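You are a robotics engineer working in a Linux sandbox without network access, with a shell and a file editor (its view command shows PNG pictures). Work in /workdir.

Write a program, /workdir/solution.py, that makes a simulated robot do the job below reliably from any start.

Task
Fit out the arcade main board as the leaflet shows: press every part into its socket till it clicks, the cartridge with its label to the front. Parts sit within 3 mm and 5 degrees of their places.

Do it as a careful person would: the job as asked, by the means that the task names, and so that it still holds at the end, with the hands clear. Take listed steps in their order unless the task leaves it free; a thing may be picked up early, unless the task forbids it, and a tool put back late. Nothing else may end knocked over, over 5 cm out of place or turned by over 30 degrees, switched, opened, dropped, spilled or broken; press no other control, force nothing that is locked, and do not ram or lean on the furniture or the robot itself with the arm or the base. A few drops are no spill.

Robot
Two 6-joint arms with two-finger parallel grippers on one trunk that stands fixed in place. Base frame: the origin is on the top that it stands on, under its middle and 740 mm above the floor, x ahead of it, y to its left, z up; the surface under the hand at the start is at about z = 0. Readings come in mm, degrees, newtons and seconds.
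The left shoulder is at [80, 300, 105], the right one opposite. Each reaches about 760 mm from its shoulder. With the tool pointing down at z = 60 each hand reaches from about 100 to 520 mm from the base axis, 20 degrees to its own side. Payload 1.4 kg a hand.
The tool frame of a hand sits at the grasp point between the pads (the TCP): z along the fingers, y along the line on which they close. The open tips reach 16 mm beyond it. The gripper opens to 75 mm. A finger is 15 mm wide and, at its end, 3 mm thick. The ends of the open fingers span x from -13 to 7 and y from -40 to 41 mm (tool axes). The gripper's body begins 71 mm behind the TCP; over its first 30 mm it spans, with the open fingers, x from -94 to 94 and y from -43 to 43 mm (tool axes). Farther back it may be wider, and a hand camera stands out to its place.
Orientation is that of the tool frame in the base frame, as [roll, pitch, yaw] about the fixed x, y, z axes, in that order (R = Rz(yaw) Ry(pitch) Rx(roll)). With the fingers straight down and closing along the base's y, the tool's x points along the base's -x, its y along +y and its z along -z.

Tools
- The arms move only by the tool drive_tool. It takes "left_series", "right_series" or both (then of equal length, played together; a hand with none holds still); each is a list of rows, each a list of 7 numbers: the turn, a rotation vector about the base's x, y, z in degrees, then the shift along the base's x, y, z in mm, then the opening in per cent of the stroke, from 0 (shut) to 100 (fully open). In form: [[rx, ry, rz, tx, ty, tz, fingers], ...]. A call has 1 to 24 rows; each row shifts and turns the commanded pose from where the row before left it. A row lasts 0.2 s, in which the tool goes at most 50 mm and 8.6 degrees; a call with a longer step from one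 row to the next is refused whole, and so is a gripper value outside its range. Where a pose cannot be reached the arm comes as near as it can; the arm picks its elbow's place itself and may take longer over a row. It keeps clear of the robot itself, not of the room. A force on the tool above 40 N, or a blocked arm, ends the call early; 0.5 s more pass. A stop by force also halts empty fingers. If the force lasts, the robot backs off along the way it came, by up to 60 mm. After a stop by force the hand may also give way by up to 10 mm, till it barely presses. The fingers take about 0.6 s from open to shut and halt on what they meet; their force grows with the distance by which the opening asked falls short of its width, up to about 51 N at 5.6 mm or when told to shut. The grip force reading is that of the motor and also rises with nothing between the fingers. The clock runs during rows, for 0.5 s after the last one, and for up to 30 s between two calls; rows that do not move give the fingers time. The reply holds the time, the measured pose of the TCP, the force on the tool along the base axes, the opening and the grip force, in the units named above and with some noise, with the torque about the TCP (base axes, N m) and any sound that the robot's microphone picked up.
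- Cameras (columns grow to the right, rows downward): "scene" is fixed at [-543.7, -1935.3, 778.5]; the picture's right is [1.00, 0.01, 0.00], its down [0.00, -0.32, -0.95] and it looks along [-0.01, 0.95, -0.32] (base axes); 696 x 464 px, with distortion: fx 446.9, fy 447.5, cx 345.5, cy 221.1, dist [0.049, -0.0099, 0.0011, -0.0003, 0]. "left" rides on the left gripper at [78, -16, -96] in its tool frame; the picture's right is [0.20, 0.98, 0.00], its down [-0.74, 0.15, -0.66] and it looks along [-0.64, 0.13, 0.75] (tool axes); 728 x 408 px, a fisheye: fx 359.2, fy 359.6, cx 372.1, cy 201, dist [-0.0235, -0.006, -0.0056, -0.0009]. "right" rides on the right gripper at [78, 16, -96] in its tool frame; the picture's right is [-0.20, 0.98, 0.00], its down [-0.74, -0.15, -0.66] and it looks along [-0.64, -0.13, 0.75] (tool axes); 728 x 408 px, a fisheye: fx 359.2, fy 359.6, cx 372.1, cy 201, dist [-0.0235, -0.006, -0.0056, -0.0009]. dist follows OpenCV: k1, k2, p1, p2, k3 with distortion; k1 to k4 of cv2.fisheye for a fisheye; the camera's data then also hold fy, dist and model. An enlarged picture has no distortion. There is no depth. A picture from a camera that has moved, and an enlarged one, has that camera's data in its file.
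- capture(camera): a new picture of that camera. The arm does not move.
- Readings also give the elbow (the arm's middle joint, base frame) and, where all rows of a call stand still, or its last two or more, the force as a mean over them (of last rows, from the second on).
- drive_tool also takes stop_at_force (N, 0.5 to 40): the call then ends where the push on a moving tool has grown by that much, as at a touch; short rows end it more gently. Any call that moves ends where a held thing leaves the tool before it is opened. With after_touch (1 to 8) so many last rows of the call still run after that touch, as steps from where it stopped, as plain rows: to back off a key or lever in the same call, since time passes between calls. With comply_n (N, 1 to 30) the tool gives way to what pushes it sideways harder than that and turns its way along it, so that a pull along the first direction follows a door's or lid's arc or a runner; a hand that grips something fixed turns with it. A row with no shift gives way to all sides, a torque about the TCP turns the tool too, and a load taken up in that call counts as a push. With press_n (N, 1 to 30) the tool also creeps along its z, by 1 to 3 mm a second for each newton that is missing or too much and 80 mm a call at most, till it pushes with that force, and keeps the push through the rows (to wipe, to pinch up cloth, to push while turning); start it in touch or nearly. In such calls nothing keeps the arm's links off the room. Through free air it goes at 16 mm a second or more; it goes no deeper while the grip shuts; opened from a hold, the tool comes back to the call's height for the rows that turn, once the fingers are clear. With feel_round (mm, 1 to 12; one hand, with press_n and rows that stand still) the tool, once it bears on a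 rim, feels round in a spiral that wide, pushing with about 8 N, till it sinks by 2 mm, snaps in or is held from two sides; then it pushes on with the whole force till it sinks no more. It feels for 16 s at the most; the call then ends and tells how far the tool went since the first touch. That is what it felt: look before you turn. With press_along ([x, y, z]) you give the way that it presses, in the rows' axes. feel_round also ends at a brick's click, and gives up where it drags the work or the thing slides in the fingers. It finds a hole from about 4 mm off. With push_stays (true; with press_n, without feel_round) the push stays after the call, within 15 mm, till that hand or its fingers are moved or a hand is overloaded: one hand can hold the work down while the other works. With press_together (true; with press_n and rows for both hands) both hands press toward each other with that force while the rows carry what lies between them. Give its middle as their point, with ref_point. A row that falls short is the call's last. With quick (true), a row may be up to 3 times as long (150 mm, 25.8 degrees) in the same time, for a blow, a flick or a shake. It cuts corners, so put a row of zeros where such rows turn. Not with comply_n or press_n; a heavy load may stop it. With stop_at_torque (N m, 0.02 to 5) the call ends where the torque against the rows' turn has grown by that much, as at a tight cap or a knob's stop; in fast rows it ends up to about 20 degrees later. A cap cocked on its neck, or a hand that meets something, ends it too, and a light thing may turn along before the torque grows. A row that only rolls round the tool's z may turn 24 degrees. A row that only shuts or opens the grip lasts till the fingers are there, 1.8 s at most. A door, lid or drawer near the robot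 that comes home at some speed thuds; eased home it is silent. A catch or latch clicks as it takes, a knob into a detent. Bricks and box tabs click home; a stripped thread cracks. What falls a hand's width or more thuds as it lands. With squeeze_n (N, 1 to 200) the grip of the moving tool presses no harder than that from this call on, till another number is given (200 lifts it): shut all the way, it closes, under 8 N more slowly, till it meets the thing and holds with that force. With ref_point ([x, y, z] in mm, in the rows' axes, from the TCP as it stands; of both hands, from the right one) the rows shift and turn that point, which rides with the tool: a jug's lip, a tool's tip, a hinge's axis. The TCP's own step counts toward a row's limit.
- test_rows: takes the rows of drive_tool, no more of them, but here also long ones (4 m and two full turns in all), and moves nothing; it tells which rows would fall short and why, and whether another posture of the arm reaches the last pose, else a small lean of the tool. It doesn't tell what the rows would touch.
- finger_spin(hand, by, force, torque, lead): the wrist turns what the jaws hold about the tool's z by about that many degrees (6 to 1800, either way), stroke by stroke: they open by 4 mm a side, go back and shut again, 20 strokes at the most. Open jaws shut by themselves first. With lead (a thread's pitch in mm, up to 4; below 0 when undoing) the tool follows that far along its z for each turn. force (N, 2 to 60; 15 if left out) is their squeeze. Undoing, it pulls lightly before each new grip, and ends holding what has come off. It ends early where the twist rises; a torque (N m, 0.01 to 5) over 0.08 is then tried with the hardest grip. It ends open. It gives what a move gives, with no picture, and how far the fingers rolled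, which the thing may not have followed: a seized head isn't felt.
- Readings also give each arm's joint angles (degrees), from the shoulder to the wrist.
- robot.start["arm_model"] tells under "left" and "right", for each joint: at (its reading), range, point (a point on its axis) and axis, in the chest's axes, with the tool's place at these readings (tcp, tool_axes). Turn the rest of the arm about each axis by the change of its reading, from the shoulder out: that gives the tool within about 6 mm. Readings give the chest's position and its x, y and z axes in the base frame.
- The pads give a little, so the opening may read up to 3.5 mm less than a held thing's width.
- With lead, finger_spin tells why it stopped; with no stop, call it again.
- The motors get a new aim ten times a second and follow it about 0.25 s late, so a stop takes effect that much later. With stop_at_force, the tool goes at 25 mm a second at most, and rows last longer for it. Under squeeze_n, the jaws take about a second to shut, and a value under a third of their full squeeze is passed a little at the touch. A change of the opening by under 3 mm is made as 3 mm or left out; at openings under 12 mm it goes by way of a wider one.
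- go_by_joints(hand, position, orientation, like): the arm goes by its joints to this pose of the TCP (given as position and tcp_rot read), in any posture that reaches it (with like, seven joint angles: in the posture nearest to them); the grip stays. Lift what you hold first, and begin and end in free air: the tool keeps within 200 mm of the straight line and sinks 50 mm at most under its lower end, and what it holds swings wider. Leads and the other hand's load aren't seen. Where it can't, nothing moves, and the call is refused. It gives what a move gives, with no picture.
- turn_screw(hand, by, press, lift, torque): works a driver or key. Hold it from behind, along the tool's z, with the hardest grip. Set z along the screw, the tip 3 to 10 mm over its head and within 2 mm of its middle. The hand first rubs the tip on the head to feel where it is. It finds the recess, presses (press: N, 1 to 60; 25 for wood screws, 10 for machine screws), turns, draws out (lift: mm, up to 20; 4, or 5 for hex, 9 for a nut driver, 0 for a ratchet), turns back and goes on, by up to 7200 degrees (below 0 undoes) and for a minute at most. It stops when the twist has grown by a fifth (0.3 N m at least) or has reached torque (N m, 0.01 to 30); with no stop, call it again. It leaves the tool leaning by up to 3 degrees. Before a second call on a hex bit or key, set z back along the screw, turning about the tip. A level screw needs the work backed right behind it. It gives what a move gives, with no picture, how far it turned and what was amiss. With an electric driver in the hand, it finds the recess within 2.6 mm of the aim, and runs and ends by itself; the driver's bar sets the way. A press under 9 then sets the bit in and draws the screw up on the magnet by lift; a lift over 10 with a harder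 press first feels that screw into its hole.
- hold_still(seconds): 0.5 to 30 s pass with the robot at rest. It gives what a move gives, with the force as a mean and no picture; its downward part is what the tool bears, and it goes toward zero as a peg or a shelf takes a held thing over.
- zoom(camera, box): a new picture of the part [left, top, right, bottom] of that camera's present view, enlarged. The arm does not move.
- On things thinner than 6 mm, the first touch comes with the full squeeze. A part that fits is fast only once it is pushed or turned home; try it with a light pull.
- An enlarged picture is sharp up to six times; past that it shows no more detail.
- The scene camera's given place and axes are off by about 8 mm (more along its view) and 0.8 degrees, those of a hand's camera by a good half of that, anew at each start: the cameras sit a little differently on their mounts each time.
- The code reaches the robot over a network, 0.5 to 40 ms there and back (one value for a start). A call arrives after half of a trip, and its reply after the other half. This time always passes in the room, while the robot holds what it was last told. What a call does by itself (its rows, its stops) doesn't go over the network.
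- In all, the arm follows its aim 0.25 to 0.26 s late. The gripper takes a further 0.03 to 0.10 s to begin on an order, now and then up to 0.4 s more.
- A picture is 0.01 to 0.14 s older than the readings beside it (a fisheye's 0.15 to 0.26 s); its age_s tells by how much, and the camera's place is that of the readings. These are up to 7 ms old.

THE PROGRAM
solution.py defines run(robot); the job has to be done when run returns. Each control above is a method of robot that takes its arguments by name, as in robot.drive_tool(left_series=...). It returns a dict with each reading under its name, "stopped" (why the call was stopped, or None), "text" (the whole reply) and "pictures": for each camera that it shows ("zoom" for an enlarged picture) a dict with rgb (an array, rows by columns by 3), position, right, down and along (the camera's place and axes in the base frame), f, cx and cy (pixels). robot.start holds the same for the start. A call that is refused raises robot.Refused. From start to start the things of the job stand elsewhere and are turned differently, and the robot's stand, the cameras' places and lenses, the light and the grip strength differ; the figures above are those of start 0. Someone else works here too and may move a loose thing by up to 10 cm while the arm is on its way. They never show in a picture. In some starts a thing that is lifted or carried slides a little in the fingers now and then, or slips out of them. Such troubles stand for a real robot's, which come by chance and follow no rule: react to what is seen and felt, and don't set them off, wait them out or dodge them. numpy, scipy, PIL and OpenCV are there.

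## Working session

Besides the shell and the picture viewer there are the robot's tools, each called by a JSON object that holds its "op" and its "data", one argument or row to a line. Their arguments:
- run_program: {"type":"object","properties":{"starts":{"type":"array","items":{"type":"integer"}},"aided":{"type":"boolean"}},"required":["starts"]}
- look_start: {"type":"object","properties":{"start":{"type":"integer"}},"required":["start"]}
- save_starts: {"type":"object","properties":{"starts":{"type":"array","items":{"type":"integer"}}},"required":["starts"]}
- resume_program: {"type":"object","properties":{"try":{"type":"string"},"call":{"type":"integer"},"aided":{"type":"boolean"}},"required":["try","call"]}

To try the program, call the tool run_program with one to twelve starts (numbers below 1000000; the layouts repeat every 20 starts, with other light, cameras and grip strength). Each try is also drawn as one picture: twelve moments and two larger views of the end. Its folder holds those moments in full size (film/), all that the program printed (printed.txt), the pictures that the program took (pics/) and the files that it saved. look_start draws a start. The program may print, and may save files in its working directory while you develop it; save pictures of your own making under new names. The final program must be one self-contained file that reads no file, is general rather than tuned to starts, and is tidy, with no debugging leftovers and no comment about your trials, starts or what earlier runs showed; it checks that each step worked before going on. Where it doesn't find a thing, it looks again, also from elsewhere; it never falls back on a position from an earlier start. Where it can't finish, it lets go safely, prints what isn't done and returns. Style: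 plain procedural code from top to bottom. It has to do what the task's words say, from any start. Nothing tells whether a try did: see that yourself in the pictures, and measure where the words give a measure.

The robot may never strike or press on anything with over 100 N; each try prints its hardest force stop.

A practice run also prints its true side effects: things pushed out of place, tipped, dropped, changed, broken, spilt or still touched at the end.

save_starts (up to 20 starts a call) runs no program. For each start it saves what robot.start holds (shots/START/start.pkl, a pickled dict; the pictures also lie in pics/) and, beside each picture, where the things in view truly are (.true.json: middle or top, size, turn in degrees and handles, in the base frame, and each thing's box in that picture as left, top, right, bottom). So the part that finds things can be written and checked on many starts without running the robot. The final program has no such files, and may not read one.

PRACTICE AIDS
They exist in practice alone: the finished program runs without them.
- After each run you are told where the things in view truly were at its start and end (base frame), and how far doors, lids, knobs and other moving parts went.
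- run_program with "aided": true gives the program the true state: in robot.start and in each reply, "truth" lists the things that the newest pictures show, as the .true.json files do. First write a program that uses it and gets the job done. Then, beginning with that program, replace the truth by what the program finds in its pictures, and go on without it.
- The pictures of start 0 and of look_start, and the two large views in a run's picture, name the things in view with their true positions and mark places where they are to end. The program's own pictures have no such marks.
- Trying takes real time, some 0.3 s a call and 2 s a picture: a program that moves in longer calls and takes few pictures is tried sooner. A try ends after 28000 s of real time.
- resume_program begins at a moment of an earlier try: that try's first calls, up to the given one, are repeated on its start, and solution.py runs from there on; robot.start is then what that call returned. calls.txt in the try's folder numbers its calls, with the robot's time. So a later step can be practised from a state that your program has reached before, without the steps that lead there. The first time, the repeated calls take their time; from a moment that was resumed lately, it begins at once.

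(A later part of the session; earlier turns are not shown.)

```bash
cd /workdir/src; cat p2_board.py p3_tray.py
```

```text
# ---------------------------------------------------------------------------------------------
# Pictures

def given_mount(hand, picture):
    """The camera's pose in the tool's frame, as the robot tells it."""
    u, _, v = np.linalg.svd(np.array([picture["right"], picture["down"], picture["along"]]).T)
    mount = shift(78, -16 * SIDE[hand], -96)
    mount[:3, :3] = reading(hand)[:3, :3].T @ u @ v
    return mount


def with_pose(hand, picture):
    """Adds to a picture the camera's pose as read and as it truly is."""
    picture = dict(picture, hand=hand, read=reading(hand) @ state["mount"][hand],
                   stance=posture(hand, reading(hand)), tool=tool(hand), width=grip_width(hand))
    picture["camera"] = camera_pose(picture, state["errors"][hand])
    return picture


def camera_pose(picture, errors):
    return arm_error(picture["hand"], picture["stance"], errors) @ picture["read"] @ nudge(errors[15:])


def lens_mount(hand):
    """The camera's true pose in the tool's frame."""
    return state["mount"][hand] @ nudge(state["errors"][hand][15:])


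def through_fisheye(lens, rays):
    angle = np.arctan2(np.hypot(rays[..., 0], rays[..., 1]), rays[..., 2])
    bent = angle * (1 + sum(k * angle ** (2 * i + 2) for i, k in enumerate(lens["dist"])))
    scale = bent / np.maximum(np.hypot(rays[..., 0], rays[..., 1]), 1e-9)
    return rays[..., :2] * scale[..., None] * (lens["f"], lens["fy"]) + (lens["cx"], lens["cy"])


def pixels(picture, points):
    """Where points, given in the camera's frame, show in a picture."""
    if picture.get("model") == "fisheye":
        return through_fisheye(picture, points)
    depth = np.maximum(points[..., 2:], 1e-3)
    return points[..., :2] / depth * picture["f"] + (picture["cx"], picture["cy"])


def on_plane(picture, spots, height, camera=None):
    """The points at a height that show at these spots of an enlarged picture."""
    camera = picture["camera"] if camera is None else camera
    rays = np.c_[(spots - (picture["cx"], picture["cy"])) / picture["f"], np.ones(len(spots))]
    rays = rays @ camera[:3, :3].T
    return camera[:3, 3] + rays * ((height - camera[2, 3]) / np.minimum(rays[:, 2], -1e-3))[:, None]


def sample(image, spots):
    return cv2.remap(image, spots[..., 0].astype(np.float32), spots[..., 1].astype(np.float32),
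                     cv2.INTER_LINEAR, borderMode=cv2.BORDER_REPLICATE)


def wide_picture(hand):
    return with_pose(hand, state["robot"].capture(camera=hand)["pictures"][hand])


def zoom(hand, right, down, half):
    """An enlarged picture round a direction; all three are tangents of angles off the axis."""
    lens = state["robot"].start["pictures"][hand]
    height, width = lens["rgb"].shape[:2]
    down = max(down, -0.52)
    ends = through_fisheye(lens, np.array([[right - half, down, 1], [right + half, down, 1]]))
    row = float(np.clip(ends[:, 1].mean(), 10, height - 11))
    left = float(np.clip(ends[0, 0], 0, width - 61))
    box = [left, row - 10, float(np.clip(ends[1, 0], left + 60, width - 1)), row + 10]
    reply = state["robot"].zoom(camera=hand, box=[int(round(value)) for value in box])
    return with_pose(hand, reply["pictures"]["zoom"])


def zoom_on(hand, points, least=0.17, most=0.8):
    """An enlarged picture that shows these points."""
    seen = place(inverse(tool(hand) @ lens_mount(hand)), points)
    tangents = np.clip(seen[:, :2] / np.maximum(seen[:, 2:], 10), -1.3, 1.3)
    low, high = tangents.min(0), tangents.max(0)
    half = max((high - low).max() / 2, -0.52 - low[1])
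    return zoom(hand, *(low + high) / 2, np.clip(half, least, most))


# ---------------------------------------------------------------------------------------------
# Finding the board by its vias

def find_vias(picture):
    """Middles of the small yellow dots on blue, in pixels."""
    rgb = picture["rgb"].astype(np.float32)
    size = len(rgb)
    middle = on_plane(picture, np.array([[size / 2, size / 2]]), PCB_TOP)[0]
    radius = np.clip(0.75 * picture["f"] / place(inverse(picture["camera"]), middle)[2], 1.2, 12)
    light = cv2.GaussianBlur(rgb.mean(2), (0, 0), 8) + 15
    yellow = cv2.GaussianBlur(0.7 * rgb[..., 0] + 0.3 * rgb[..., 1] - rgb[..., 2], (0, 0), 0.5 * radius)
    half = int(2.2 * radius) + 2
    ground = cv2.morphologyEx(yellow, cv2.MORPH_OPEN,
                              cv2.getStructuringElement(cv2.MORPH_ELLIPSE, (2 * half + 1,) * 2))
    dots = (yellow - ground) / light
    peaks = (dots == cv2.dilate(dots, np.ones((half + 1 | 1,) * 2))) & (dots > 0.3)
    peaks &= (ground < -0.2 * light) & (yellow > 0.15 * ground)
    half += 1
    rows, columns = np.mgrid[-half:half + 1, -half:half + 1]
    found = []
    for v, u in zip(*np.nonzero(peaks)):
        if min(u, v) < half or max(u, v) >= size - half:
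            continue
        patch = dots[v - half:v + half + 1, u - half:u + half + 1] / dots[v, u]
        labels = cv2.connectedComponents((patch > 0.4).astype(np.uint8))[1]
        dot = labels == labels[half, half]
        if dot[1:-1, 1:-1].sum() == dot.sum():
            weight = np.clip(patch - 0.4, 0, 0.3) * dot
            found.append((u + (weight * columns).sum() / weight.sum(),
                          v + (weight * rows).sum() / weight.sum()))
    return np.array(found).reshape(-1, 2)


def guess_board_poses(points):
    """Level poses of the board that bring many vias near these points, the best first."""
    seen, known = points[:, 0] + 1j * points[:, 1], VIAS[:, 0] + 1j * VIAS[:, 1]
    a, b = np.nonzero(~np.eye(len(known), dtype=bool))
    pairs = [(i, j) for i, j in itertools.combinations(range(len(seen)), 2)
             if 20 < abs(seen[i] - seen[j]) < 70]
    tree, guesses = cKDTree(VIAS), []
    for i, j in pairs[::len(pairs) // 25 + 1]:
        factor = (known[b] - known[a]) / (seen[j] - seen[i])
        fits = np.abs(np.abs(factor) - 1) < 0.14
        mapped = known[a][fits, None] + factor[fits, None] * (seen - seen[i])
        miss, nearest = tree.query(np.dstack([mapped.real, mapped.imag]))
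        allowed = 0.8 + 0.04 * np.abs(seen - (seen[i] + seen[j]) / 2)
        score = np.clip(1 - (miss / allowed) ** 2, 0, 1).sum(1)
        for k in np.argsort(-score)[:1]:
            guesses.append((score[k], miss[k] < allowed, nearest[k], -np.angle(factor[fits][k], deg=True)))
    for _, hit, nearest, yaw in sorted(guesses, key=lambda guess: -guess[0])[:4]:
        pose = turn(2, yaw)
        pose[:2, 3] = (points[hit] - place(pose, np.c_[VIAS[nearest[hit]], np.zeros(hit.sum())]))[:, :2].mean(0)
        yield shift(0, 0, PCB_TOP) @ pose, hit, nearest


def fit_board(picture, spots, pose, hit, nearest, trust):
    """Fits the board's pose to matched vias and takes in further ones; gives pose and count."""
    view, tree, first = inverse(picture["camera"]), cKDTree(VIAS), pose
    for allowed in (3.0, 1.5, 0.8, 0.4, 0.4):
        if hit.sum() < 3:
            return pose, 0
        vias = np.c_[VIAS[nearest[hit]], np.zeros(hit.sum())]

        def misfit(step):
            trial = pose @ nudge(step)
            off = pixels(picture, place(view @ trial, vias)) - spots[hit]
            doubt = np.r_[57.3 * trial[2, :2], 0.2 * (trial[2, 3] - PCB_TOP), wrap(heading(trial) - heading(first))]
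            return np.r_[off.ravel(), trust * doubt * (1 if len(vias) > 6 else 3)]

        pose = pose @ nudge(least_squares(misfit, np.zeros(6), loss="soft_l1", f_scale=allowed / 2).x)
        miss, nearest = tree.query(on_plane(picture, spots, 0, inverse(pose) @ picture["camera"])[:, :2])
        hit = miss < allowed
    return pose, len(set(nearest[hit]))


def see_board(picture):
    """The board's pose as this picture shows it, or None; counts the vias in picture["vias"]."""
    spots = find_vias(picture)
    picture["vias"] = 0
    if len(spots) < 3:
        return None
    points = on_plane(picture, spots, PCB_TOP)
    trust = 0.5 if state["calibrated"][picture["hand"]] else 0.02
    if state["board"] is not None:
        miss, nearest = cKDTree(VIAS).query(place(inverse(state["board"]), points)[:, :2])
        pose, count = fit_board(picture, spots, state["board"], miss < 3.5, nearest, trust)
        if count >= max(3, 0.4 * len(spots)) or count >= 9:
            picture["vias"] = count
            return pose
    for guess in guess_board_poses(points):
        pose, count = fit_board(picture, spots, *guess, trust)
        if count >= max(7, 0.3 * len(spots)):
            picture["vias"] = count
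            return pose
    return None


def levelled(pose, height):
    return level(pose[0, 3], pose[1, 3], height, heading(pose))


def blue_patch(picture):
    """Middle of the largest blue patch on the bench, or None."""
    grid = np.stack(np.meshgrid(np.arange(60, 560, 3.0), np.arange(-400, 400, 3.0), [PCB_TOP]), -1)[:, :, 0]
    spots = pixels(picture, place(inverse(picture["camera"]), grid))
    height, width = picture["rgb"].shape[:2]
    rgb = sample(picture["rgb"], spots).astype(float)
    blue = (rgb[..., 2] > 1.5 * rgb[..., 0] + 10) & (rgb[..., 2] > 1.15 * rgb[..., 1])
    blue &= (spots > 0).all(2) & (spots < (width, height)).all(2)
    blue = cv2.morphologyEx(blue.astype(np.uint8), cv2.MORPH_CLOSE, np.ones((5, 5)))
    count, labels, stats, _ = cv2.connectedComponentsWithStats(blue)
    if count < 2 or stats[1:, 4].max() < 900:
        return None
    return grid[labels == 1 + stats[1:, 4].argmax()].mean(0)


# ---------------------------------------------------------------------------------------------
# Learning the errors of the arms

def note_view(picture, board):
    """Keeps a sight of the board for fit_arms(); a new spell begins where the board has moved."""
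    if state["board"] is not None and np.linalg.norm((board - state["board"])[:2, 3]) > 18:
        state["spell"] += 1
    state["board"] = levelled(board, PCB_TOP)
    state["views"].append(dict(hand=picture["hand"], stance=picture["stance"], read=picture["read"],
                               board=inverse(picture["camera"]) @ board, spell=state["spell"]))


def fit_arms():
    """Finds the errors that make the board lie level and still in all views."""
    views, hands, size = state["views"], list(SIDE), len(ERROR_MEAN)
    remembered = {}

    def boards(hand, errors):
        key = hand, errors.tobytes()
        if key not in remembered:
            remembered[key] = {i: camera_pose(view, errors) @ view["board"]
                               for i, view in enumerate(views) if view["hand"] == hand}
        return remembered[key]

    def misfit(both):
        errors = dict(zip(hands, both.reshape(2, size)))
        seen = {**boards("left", errors["left"]), **boards("right", errors["right"])}
        terms = [(errors[hand] - ERROR_MEAN) / ERROR_SPREAD for hand in hands]
        for i, view in enumerate(views):
            terms.append(np.r_[seen[i][2, :2] * 57.3 / 0.07, (seen[i][2, 3] - PCB_TOP) / 0.3])
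            if i and views[i - 1]["spell"] == view["spell"]:
                drift = np.r_[(seen[i] - seen[i - 1])[:2, 3] / 0.5,
                              wrap(heading(seen[i]) - heading(seen[i - 1])) / 0.15]
                terms.append(drift / (1 + (drift @ drift) / state["doubt"] ** 2) ** 0.4)
        for hand, tips in state["tips"].items():
            sight = place(inverse(state["mount"][hand] @ nudge(errors[hand][15:])), fingertips(hand))
            terms.append((sight[:, :2] / sight[:, 2:] - tips).ravel() / 0.002)
        return np.concatenate(terms)

    both = np.r_[state["errors"]["left"], state["errors"]["right"]]
    for state["doubt"] in (40.0, 6.0):
        both = least_squares(misfit, both, x_scale=np.tile(ERROR_SPREAD, 2), max_nfev=6).x
    state["errors"] = dict(zip(hands, both.reshape(2, size)))
    state["board"] = levelled(camera_pose(views[-1], state["errors"][views[-1]["hand"]]) @ views[-1]["board"], PCB_TOP)
    return misfit(both)


def fingertips(hand):
    """The corners of the open fingers that stand out farthest in the hand's pictures."""
    return [(5.0, y - 1.2 * SIDE[hand], 15.6) for y in (-38.7, 38.7)]


def find_fingertips(hand, pictures):
    """Directions of the open fingertips, which alone stay dark while the background changes."""
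    picture = pictures[0]
    brightest = cv2.GaussianBlur(np.max([each["rgb"].max(2) for each in pictures], 0).astype(np.float32), (0, 0), 1)
    tips = []
    for u, v in pixels(picture, place(inverse(lens_mount(hand)), fingertips(hand))).astype(int):
        half = int(0.11 * picture["f"])
        patch = brightest[v - half:v + half, u - half:u + half]
        dark, bright = np.percentile(patch[-half // 2:], 5), np.percentile(patch[:half], 40)
        _, labels, stats, _ = cv2.connectedComponentsWithStats((patch < 0.6 * dark + 0.4 * bright).astype(np.uint8))
        touching = [k for k in set(labels[-1]) if k]
        if not touching or bright < dark + 25:
            return None
        rows, columns = np.nonzero(labels == max(touching, key=lambda k: stats[k, 4]))
        end = rows < rows.min() + 0.005 * picture["f"]
        if rows.min() == 0:
            return None
        tips.append((u - half + columns[end].mean(), v - half + rows.min() - 0.5))
    return (np.array(tips) - (picture["cx"], picture["cy"])) / picture["f"]


# ---------------------------------------------------------------------------------------------
# Finding the trays

def from_above(picture, height, xs, ys):
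    """The picture laid out on a level grid, and where it shows that grid at all."""
    grid = np.stack(np.meshgrid(xs, ys, [height], indexing="ij"), -1)[:, :, 0]
    seen = place(inverse(picture["camera"]), grid)
    spots = pixels(picture, seen)
    rows, columns = picture["rgb"].shape[:2]
    shown = (spots > 2).all(2) & (spots < (columns - 3, rows - 3)).all(2) & (seen[..., 2] > 20)
    return grid, sample(picture["rgb"], spots).astype(np.float32), shown


def see_tray(hand, pictures):
    """The level pose of the grey rectangle on a hand's side, or None."""
    xs, ys = np.arange(30.0, 630, 1.5), np.arange(-300.0, 300, 1.5) + 290 * SIDE[hand]
    slopes = []
    for picture in pictures:
        grid, rgb, shown = from_above(picture, 8.0, xs, ys)
        if state["board"] is not None:
            shown &= (np.abs(place(inverse(state["board"]), grid)[..., :2]) > (131, 91)).any(2)
        light = np.log(cv2.GaussianBlur(rgb.mean(2), (0, 0), 0.7) + 10)
        shown = cv2.erode(shown.astype(np.uint8), np.ones((5, 5)))
        slopes.append(np.dstack(np.gradient(light)) * shown[..., None])
    best, middle = (0.0, None), (len(xs) - 1) / 2
    long, short = (np.round((TRAY_HALF[::-1] - 1.5) / 1.5)).astype(int)
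    for yaw in np.arange(-90.0, 90, 1.5):
        warp = cv2.getRotationMatrix2D((middle, middle), -yaw, 1)
        turned = np.array([cv2.warpAffine(slope @ turn(2, yaw)[:2, :2].astype(np.float32), warp, slope.shape[:2])
                           for slope in slopes])
        edges = np.tanh((np.abs(turned) - 1.5 * np.abs(turned[..., ::-1])).clip(0).max(0) / 0.05)
        ends = cv2.blur(cv2.GaussianBlur(edges[..., 0], (0, 0), 1.5), (2 * short, 1))
        sides = cv2.blur(cv2.GaussianBlur(edges[..., 1], (0, 0), 1.5), (1, 2 * long))
        score = sum(np.sqrt(np.roll(lines, sign * half, axis).clip(0)) for sign in (1, -1)
                    for lines, half, axis in ((ends, long, 0), (sides, short, 1))) / 4
        at = np.unravel_index(score.argmax(), score.shape)
        if score[at] > best[0]:
            offset = turn(2, yaw)[:2, :2] @ (np.array(at) - middle) * 1.5
            best = score[at], level(xs.mean() + offset[0], ys.mean() + offset[1], 0, yaw - 90)
    say("tray", best[0].round(2), best[1][:2, 3].round(1), round(heading(best[1])))  #D
    return best[1] if best[0] > 0.76 else None
```

```bash
cd /workdir/src; cat p4_parts.py p5_look.py
```

```text
# ---------------------------------------------------------------------------------------------
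# Convex solids, each a list of planes (outward normal and offset)

def box(pose, half, low, top):
    normals = np.vstack([pose[:3, :3].T, -pose[:3, :3].T])
    return np.c_[normals, -normals @ pose[:3, 3] - (half[0], half[1], top, half[0], half[1], -low)]


def part_solid(kind, pose):
    model = KINDS[kind]
    return box(pose, np.maximum(model["half"], 2), 0, model["top"])


def part_corners(kind):
    x, y = KINDS[kind]["half"]
    return np.array(list(itertools.product((-x, x), (-y, y), (0, KINDS[kind]["top"]))), float)


def seat(name):
    """The pose of the seated part in the board's frame."""
    return shift(*SOCKETS[name][1:4])


def board_solids(filled):
    """The board, its sockets and the parts in the filled ones, in the board's frame."""
    solids = [box(np.eye(4), BOARD_HALF, -PCB_TOP, 0)]
    for name, (kind, x, y, floor, mouth) in SOCKETS.items():
        outside = (7, 7) if kind == "knob" else np.add(KINDS[kind]["foot"], 2.9)
        solids.append(box(shift(x, y, 0), outside, 0, floor if kind == "knob" else mouth))
        if name in filled:
            solids.append(part_solid(kind, seat(name)))
    return solids + [box(shift(x, y, 0), (4, 4), 0, 9) for x, y in ((-27, 38), (64, 30), (68, -35))]


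def carried(pose, solids):
    return [planes @ inverse(pose) for planes in solids]


def hand_points(width):
    """Points all over the fingers and under the gripper's body, in the tool's frame."""
    points = []
    for z in (16, 13, 10, 6, 2, -2, -7, -12, -18, -24, -31, -39, -47, -55):
        back, thick = (np.interp(-z, -FINGER[:, 0], FINGER[:, i]) for i in (1, 2))
        ys = width / 2 + np.linspace(0, thick, int(thick / 4) + 2)
        points += [(x, side * y, z) for x in (back, 5.7) for y in ys for side in (1, -1)]
        points += [(x, side * y, z) for x in np.arange(back, 5.7, 3.0 if z > -10 else 6.0)
                   for y in ys[[0, -1]] for side in (1, -1)]
    points += [(x, y, -71) for x in np.linspace(-94, 94, 25) for y in np.linspace(-43, 43, 9)]
    return np.array(points + [(110, y, -96) for y in (-40, 0, 40)], float)


def clearance(points, solids):
    """About how far the nearest of the points is from the solids."""
    return min(((points @ planes[:, :3].T + planes[:, 3]).max(1).min() for planes in solids), default=99.0)


def finger_solids(pose, width):
    solids = []
    for side in (1, -1):
        for lower, upper in ((0, 3), (2, 5)):
            corners = [(x, side * (width / 2 + y), z) for z, back, thick in FINGER[lower:upper]
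                       for x in (back, 5.7) for y in (0, thick)]
            solids.append(np.unique(ConvexHull(place(pose, corners)).equations.round(5), axis=0))
    return solids


def hidden(eye, points, solids, margin):
    """Tells for each point whether one of the solids stands between it and the eye."""
    behind = np.zeros(len(points), bool)
    for planes in solids:
        rate = (points - eye) @ planes[:, :3].T
        meets = -(planes[:, :3] @ eye + planes[:, 3] - margin) / np.where(rate == 0, 1e-9, rate)
        enters, leaves = np.where(rate < 0, meets, 0).max(1), np.where(rate < 0, 1, meets).min(1)
        behind |= enters < np.minimum(leaves, 1)
    return behind


# ---------------------------------------------------------------------------------------------
# Matching the outline of a part to pictures

def colour_mask(picture, hue):
    """How much each pixel, from 0 to 1, looks like a part of this hue."""
    maps = picture.setdefault("maps", {})
    if hue in maps:
        return maps[hue]
    if "hsv" not in maps:
        rgb = cv2.GaussianBlur(picture["rgb"].astype(np.float32), (0, 0), 0.9)
        few = rgb[::7, ::7].reshape(-1, 3) + 1
        grey = few[(few.max(1) < 1.45 * few.min(1)) & (few.min(1) > 45)]
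        cast = np.median(grey / grey.mean(1, keepdims=True), 0) if len(grey) > 300 else 1
        maps["hsv"] = cv2.cvtColor((rgb / cast).astype(np.float32), cv2.COLOR_RGB2HSV)
    tone, saturation, value = np.moveaxis(maps["hsv"], 2, 0)
    plain = np.clip((0.33 - saturation) / 0.1, 0, 1)
    scale = picture["f"] / np.clip(picture["camera"][2, 3] - 15, 110, 260)
    if hue == "striped":
        disc = cv2.getStructuringElement(cv2.MORPH_ELLIPSE, (int(3.5 * scale) | 1,) * 2)
        lines = cv2.morphologyEx(np.log(value + 15), cv2.MORPH_TOPHAT, disc) * plain
        disc = cv2.getStructuringElement(cv2.MORPH_ELLIPSE, (int(7.5 * scale) | 1,) * 2)
        mask = np.clip((cv2.morphologyEx(lines, cv2.MORPH_CLOSE, disc) - 0.1) / 0.15, 0, 1)
    elif hue in ("white", "dark"):
        small = cv2.resize(np.clip(value, 0, 255).astype(np.uint8), None, fx=0.125, fy=0.125)
        ground = cv2.resize(cv2.medianBlur(small, int(7 * scale) | 1), value.shape[::-1])
        ratio = (value + 5) / (ground + 5.0)
        mask = plain * np.clip((ratio - 1.08) / 0.2 if hue == "white" else (0.97 - ratio) / 0.15, 0, 1)
    else:
        inside = (hue[1] - hue[0]) / 2 - np.abs(wrap(tone - np.mean(hue)))
        mask = (np.clip(inside / 4 + 0.5, 0, 1) * np.clip((saturation - 0.24) / 0.14, 0, 1)
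                * np.clip((value * saturation - 8) / 10, 0, 1))
    maps[hue] = mask.astype(np.float32)
    return maps[hue]


def edge_maps(picture, hue, blur):
    """At a blur in pixels: the edges by direction, and the colour mask with its slopes."""
    maps = picture.setdefault("maps", {})
    blur = 1.4 ** max(round(np.log(blur) / np.log(1.4)), 0)
    gain = 2.5 * blur / 8
    if blur not in maps:
        light = cv2.GaussianBlur(np.sqrt(picture["rgb"].astype(np.float32) + 10), (0, 0), blur)
        du, dv = cv2.Sobel(light, -1, 1, 0) * gain, cv2.Sobel(light, -1, 0, 1) * gain
        tensor = np.dstack([(du * du).sum(2), (du * dv).sum(2), (dv * dv).sum(2)])
        near = cv2.dilate(np.sqrt(tensor[..., 0] + tensor[..., 2]), np.ones((int(3 * blur) | 1,) * 2))
        maps[blur] = tensor / (cv2.GaussianBlur(near, (0, 0), blur)[..., None] + 0.7) ** 2
    if (hue, blur) not in maps:
        mask = cv2.GaussianBlur(colour_mask(picture, hue), (0, 0), blur)
        maps[hue, blur] = np.dstack([cv2.Sobel(mask, -1, 1, 0) * gain, cv2.Sobel(mask, -1, 0, 1) * gain, mask])
    return maps[blur], maps[hue, blur]


def body_edges(kind, spacing):
    """Points along a part's edges, the edges' directions and the normals of their two faces."""
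    model, up = KINDS[kind], np.array([0, 0, 1.0])
    x, y = np.array(model["half"]) - model["edge"]
    low, top = model["low"] + model["edge"], model["top"] - model["edge"]
    ring = np.array([(x, y, 0), (-x, y, 0), (-x, -y, 0), (x, -y, 0)], float)
    if kind == "knob":
        ring = np.array([turn(2, angle)[:3, 0] * x for angle in range(0, 360, 15)])
    if kind == "heat sink":
        low = top - 0.3
    sides = np.cross(np.roll(ring, -1, 0) - ring, up)
    sides /= np.linalg.norm(sides, axis=1, keepdims=True)
    lines = []
    upper, lower = ring + top * up, ring - model.get("taper", 0) * np.sign(ring) + low * up
    for i, side in enumerate(sides):
        j = (i + 1) % len(sides)
        lines += [(upper[i], upper[j], side, up), (lower[i], lower[j], side, -up),
                  (lower[i], upper[i], side, sides[i - 1])]
    if kind == "heat sink":
        lines += [(np.array([at, -y, top]), np.array([at, y, top]), up, up)
                  for fin in np.linspace(-19.4, 19.4, 9) for at in (fin - 0.6, fin + 0.6)]
    rows = []
    for a, b, first, second in lines:
        length = np.linalg.norm(b - a)
        count = round(length / spacing / (4 if first is second else 1) + 0.35)
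        rows += [(a + (b - a) * (i + 0.5) / count, (b - a) / length, first, second) for i in range(count)]
    return np.moveaxis(np.array(rows), 1, 0)


def outline(picture, kind, pose, lowest=0.0, solids=(), spacing=2.0):
    """The edge points of a part that a picture shows, with their outward normals in the picture.

    rim marks those where the part's colour ends; share tells how much of all is in sight.
    """
    edges, maps = state.setdefault("edges", {}), picture.setdefault("maps", {})
    if (kind, spacing) not in edges:
        edges[kind, spacing] = body_edges(kind, spacing)
    if "fingers" not in maps:
        maps["fingers"] = finger_solids(picture["tool"], picture["width"])
    points, along, first, second = edges[kind, spacing]
    view, eye = inverse(picture["camera"]) @ pose, picture["camera"][:3, 3]
    rays = inverse(view)[:3, 3] - points
    faces = np.array([(rays * first).sum(1) > 0, (rays * second).sum(1) > 0])
    rim, bend = faces.sum(0) == 1, (first * second).sum(1)
    out = np.cross(along, rays)
    out *= (np.where((out * (first + second)).sum(1) > 0, 1, -1) / np.linalg.norm(out, axis=1))[:, None]
    points = points + KINDS[kind]["edge"] * np.where(rim[:, None], out, (first + second) / 2 ** 0.5)
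    facing = (rim | faces.all(0) & ((bend < 0.5) | (bend == 1))) & (points[:, 2] >= lowest - 0.01)
    if kind == "knob":
        brow = faces.all(0) & (second[:, 2] > 0)
        out[brow] *= np.sign(out[brow, 2:])
        rim = brow | rim & (faces[0] | (second[:, 2] == 0))
    points, along, out, rim = points[facing], along[facing], out[facing], rim[facing]
    spots = pixels(picture, place(view, points))
    run = pixels(picture, place(view, points + 0.1 * along)) - spots
    lengths = np.linalg.norm(run, axis=1) + 1e-9
    normals = run[:, ::-1] * (1, -1) / lengths[:, None]
    normals *= np.sign(((pixels(picture, place(view, points + 0.1 * out)) - spots) * normals).sum(1))[:, None]
    shown = (spots > 4).all(1) & (spots < np.array(picture["rgb"].shape[1::-1]) - 5).all(1)
    shown &= ~hidden(eye, place(pose, points), [*maps["fingers"], *solids], 0.7)
    return dict(points=points[shown], normals=normals[shown], rim=rim[shown],
                lengths=lengths[shown], share=lengths[shown].sum() / lengths.sum())


def likeness(picture, kind, drawn, poses, blur):
    """How well, up to 1, an outline matches the picture at each of these poses; blur is in mm."""
    points, normals, rim, lengths = (drawn[key] for key in ("points", "normals", "rim", "lengths"))
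    if rim.sum() < 3:
        return np.zeros(len(poses))
    views = inverse(picture["camera"]) @ poses
    seen = points @ views[:, :3, :3].transpose(0, 2, 1) + views[:, None, :3, 3]
    hue = KINDS[kind]["hue"]
    edges, colour = edge_maps(picture, hue, blur * picture["f"] / max(seen[..., 2].mean(), 50))
    spots = pixels(picture, seen)
    u, v = normals.T
    sharp = np.sqrt((sample(edges, spots) * np.c_[u * u, 2 * u * v, v * v]).sum(2).clip(0))
    colour = sample(colour, spots)
    step = -(colour[:, rim, :2] * normals[rim]).sum(2) @ lengths[rim] / lengths[rim].sum()
    share = 0.5 if blur > 0.4 else 0.3
    if hue in ("white", "dark") and np.linalg.norm((picture["tool"] - poses[0])[:3, 3]) < SHADOW:
        share = 0
    weights = np.where(rim, 1.0, 0.6) * lengths
    return (1 - share) * sharp @ weights / weights.sum() + share * step


def motions(steps):
    """Many small poses at once, as nudge() gives one."""
    poses = np.tile(np.eye(4), (len(steps), 1, 1))
    poses[:, :3, :3] = Rotation.from_rotvec(steps[:, :3], degrees=True).as_matrix()
    poses[:, :3, 3] = steps[:, 3:]
    return poses


def fit_part(pictures, kind, pose, frame, spread, blurs, stiff=0.004, lowest=0.0, solids=()):
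    """Improves a part's pose; gives it with its likeness.

    The pose may turn and shift along the axes of the frame by about the six spreads.
    """
    random, spread = np.random.default_rng(0), np.asarray(spread, float)
    mean, scatter, inner = np.zeros(6), np.eye(6), inverse(frame) @ pose
    for blur in blurs:
        best = frame @ nudge(mean * spread) @ inner
        drawn = [outline(picture, kind, best, lowest, solids, 1.0 if blur < 0.5 else 2.0) for picture in pictures]
        shares = np.array([each["share"] for each in drawn]) + 1e-6
        for _ in range(4):
            tries = np.vstack([mean, mean + random.standard_normal((250, 6)) @ np.linalg.cholesky(scatter).T])
            poses = frame @ motions(tries * spread) @ inner
            match = shares @ [likeness(picture, kind, each, poses, blur)
                              for picture, each in zip(pictures, drawn)] / shares.sum()
            elite = tries[np.argsort(stiff * (tries ** 2).sum(1) - match)[:20]]
            mean = elite.mean(0)
            scatter = 0.2 * scatter + 1.1 * np.cov(elite.T) + 1e-6 * np.eye(6)
        scatter = 1.5 * scatter + np.diag(np.minimum(0.3 * blur / (spread + 1e-9), 0.3) ** 2)
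    return frame @ nudge(mean * spread) @ inner, match.max()


def about_middle(kind, pose):
    """The level frame at the middle of a part's body."""
    model = KINDS[kind]
    return level(*place(pose, (0, 0, (model["low"] + model["top"]) / 2)), heading(pose))


def search_parts(pictures, kind, tiles, floor, rests=(np.eye(4),)):
    """Poses at which a part of this kind may stand on these tiles, the likeliest first."""
    model, found = KINDS[kind], []
    offsets = np.array(list(itertools.product(np.arange(-7, 8, 2.0), repeat=2)))
    slides = motions(np.c_[np.zeros((len(offsets), 3)), offsets, np.zeros(len(offsets))])
    lowest = 6 if "card" in kind and len(rests) == 1 else 0
    for rest in rests:
        poses = [level(x, y, floor, 0) @ rest for x, y in tiles]
        tops = np.array([place(pose, (0, 0, model["top"] - 4)) for pose in poses])
        shade = [sample(cv2.dilate(edge_maps(picture, model["hue"], 4)[1][..., 2], np.ones((45, 45))),
                        pixels(picture, place(inverse(picture["camera"]), tops))[None])[0] for picture in pictures]
        upright = rest[2, 2] > 0.9
        yaws = [0] if kind == "knob" and abs(rest[2, 2]) > 0.9 else range(
            0, 180 if upright else 360, 6 if model["half"][0] > 15 else 12)
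        for tile in np.nonzero(np.sort(shade, 0)[-2:].mean(0) > (0.3 if kind != "knob" else 0.1))[0]:
            best = 0, None
            for yaw in yaws:
                pose = level(*tiles[tile], floor, yaw) @ rest
                drawn = [outline(picture, kind, pose, lowest, spacing=4.0) for picture in pictures]
                shares = np.array([each["share"] for each in drawn])
                match = shares @ [likeness(picture, kind, each, slides @ pose, 1.3)
                                  for picture, each in zip(pictures, drawn)] / (0.3 + shares.sum())
                if match.max() > best[0]:
                    best = match.max(), slides[match.argmax()] @ pose
            if best[0] > 0.2:
                found.append(best)
    fits = []
    for _, pose in sorted(found, key=lambda each: -each[0]):
        if len(fits) < 5 and all(np.linalg.norm((pose - other)[:3, 3]) > 9 for other, _ in fits):
            fits.append(fit_part(pictures, kind, pose, about_middle(kind, pose), (1, 1, 4, 1, 1, 1),
                                 (1.0, 0.6), lowest=lowest))
    return sorted(fits, key=lambda each: -each[1])


def tray_tiles(tray):
    return [place(tray, (x, y, 0))[:2] for x in np.linspace(-75, 75, 11) for y in np.linspace(-90, 90, 13)]


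# ---------------------------------------------------------------------------------------------
# Looking round

def view_pose(hand, target, height, roll=0.0, side=0.0, ahead=-0.3):
    """A reachable pose from which the camera looks at a point from a tool height, or None."""
    for lean in range(0, 41, 5):
        pose = facing(hand, *target[:2], height, roll, lean, side)
        for _ in range(3):
            camera = pose @ lens_mount(hand)
            ray = camera[:3, :3] @ (0, ahead, 1)
            hit = camera[:3, 3] + ray * (target[2] - camera[2, 3]) / ray[2]
            pose = facing(hand, *(pose[:2, 3] + target[:2] - hit[:2]), height, roll, lean, side)
        if reach(hand, pose) > 4 and clearance(place(pose, hand_points(STROKE)), [TRUNK]) > 15:
            return pose
    return None


def use(hand):
    """Gets the other hand out of the way."""
    if state["busy"] not in (None, hand):
        park(state["busy"])
    state["busy"] = hand


def find_board(hand):
    """Looks for the board from afar, then for its vias; tells whether it was found."""
    use(hand)
    for x, y, z in ((250, 220, 155), (300, 110, 140), (330, 300, 140), (220, 40, 130)):
        fly(hand, eased(hand, facing(hand, x, y * SIDE[hand], z, 0, 3)), None if state["held"][hand] else STROKE)
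        middle = blue_patch(wide_picture(hand))
        pose = None if middle is None else view_pose(hand, middle, 130)
        if pose is not None:
            fly(hand, pose)
            picture = zoom(hand, 0, -0.25, 0.55)
            board = see_board(picture)
            if board is not None:
                note_view(picture, board)
                if not state["calibrated"][hand]:
                    fit_arms()
                return True
    return False


def calibrate(hand):
    """Looks at the board from several sides and learns the arm's errors from it."""
    use(hand)
    pictures = []
    for height, roll, side, dx, dy in VIEWS:
        aim = state["board"][:3, 3] + (dx, dy * SIDE[hand], 0)
        pose = view_pose(hand, aim, height, roll * SIDE[hand], side)
        if pose is not None and fly(hand, pose, STROKE):
            pictures.append(zoom(hand, 0, -0.25, 0.55))
            board = see_board(pictures[-1])
            if board is not None:
                note_view(pictures[-1], board)
            elif not find_board(hand):
                return
    fit_arms()
    if hand not in state["tips"] and len(pictures) > 2:
        tips = find_fingertips(hand, pictures)
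        if tips is not None:
            state["tips"][hand] = tips
            fit_arms()
    state["calibrated"][hand] = True
    say(hand, "vias", [p["vias"] for p in pictures], "tips", hand in state["tips"], "rms", fit_arms()[42:].std().round(2))  #D


def find_tray(hand):
    use(hand)
    pictures = []
    for x, y in ((250, 290), (330, 220), (300, 380), (240, 160), (210, 400), (380, 300)):
        fly(hand, eased(hand, facing(hand, x, y * SIDE[hand], 160)), STROKE)
        pictures.append(zoom(hand, 0, -0.4, 0.8))
        tray = see_tray(hand, pictures) if len(pictures) > 1 else None
        if tray is not None:
            state["trays"][hand] = tray
            return True
    return False


def front_first(pictures, kind, pose):
    """The pose, turned half round if the part's front mark is on its other side."""
    model, darkness, weights = KINDS[kind], np.zeros(2), np.zeros(2)
    ways = [pose, pose @ turn(2, 180)]
    for picture, way in itertools.product(pictures, (0, 1)):
        eye = picture["camera"][:3, 3]
        points = place(ways[way], [(x, -model["half"][1], z) for x, z in model["mark"]])
        slant = (points.mean(0) - eye) @ ways[way][:3, 1] / np.linalg.norm(points.mean(0) - eye)
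        spots = pixels(picture, place(inverse(picture["camera"]), points))
        shown = ~hidden(eye, points, finger_solids(picture["tool"], picture["width"]), 1.0)
        shown &= (spots > 0).all(1) & (spots < len(picture["rgb"])).all(1)
        if slant > 0.1 and shown.any():
            dark = 1 - sample(colour_mask(picture, model["hue"]), spots[None, shown]).mean()
            darkness[way] += slant * shown.mean() * (dark - 0.3)
            weights[way] += slant * shown.mean()
    say("   front", kind, (darkness / (weights + 1e-9)).round(2), weights.round(2))  #D
    return ways[int(darkness[1] > darkness[0])]


def survey(hand):
    """Finds the parts in a hand's tray and lists them in state["parts"]."""
    use(hand)
    tray, pictures = state["trays"][hand], []
    for roll in (0, 75, -75):
        pose = view_pose(hand, tray[:3, 3] + (0, 0, 15), 130, roll, 0, -0.45)
        if pose is not None and fly(hand, pose, STROKE):
            pictures.append(zoom(hand, 0, -0.4, 0.62))
            keep(pictures[-1], "tray")  #D
    found = []
    for kind in TRAY_KINDS[hand]:
        wanted = sum(socket[0] == kind and name not in state["filled"] for name, socket in SOCKETS.items())
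        fits = search_parts(pictures, kind, tray_tiles(tray), TRAY_FLOOR) if wanted else []
        for pose, match in fits[:wanted]:
            if match > ENOUGH.get(kind, 0.48):
                if "mark" in KINDS[kind]:
                    pose = front_first(pictures, kind, pose)
                elif pose[:3, 0] @ tray[:3, 0] < 0:
                    pose = pose @ turn(2, 180)
                found.append(dict(kind=kind, pose=pose, hand=hand))
        say("  found", kind, [(f[0][:3, 3].round().tolist(), round(heading(f[0])), round(f[1], 2)) for f in fits[:wanted]])  #D
    skews = np.array([wrap(2 * (heading(part["pose"]) - heading(tray))) / 2 for part in found])
    nested = np.array([abs(skew) < 4.5 and part["kind"] != "knob" for part, skew in zip(found, skews)], bool)
    for part, skew, in_nest in zip(found, skews, nested):
        if part["pose"][2, 2] > 0.996:
            say("   ", part["kind"], "z %.1f skew %.1f" % (part["pose"][2, 3], skew))  #D
            part["pose"] = levelled(part["pose"], TRAY_FLOOR) @ turn(2, np.median(skews[nested]) - skew if in_nest else 0)
    state["parts"] = [part for part in state["parts"] if part["hand"] != hand] + found


ENOUGH = {"knob": 0.34, "dongle": 0.4}
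TRUNK = box(np.eye(4), (50, 50), 0, 600)
VIEWS = ((125, 70, 8, -30, 30), (95, 30, -10, 40, 40), (95, -30, 0, -50, 0),
         (120, -80, 8, 0, -30), (95, -60, -8, 20, 40), (100, 0, 8, -20, -40))
```

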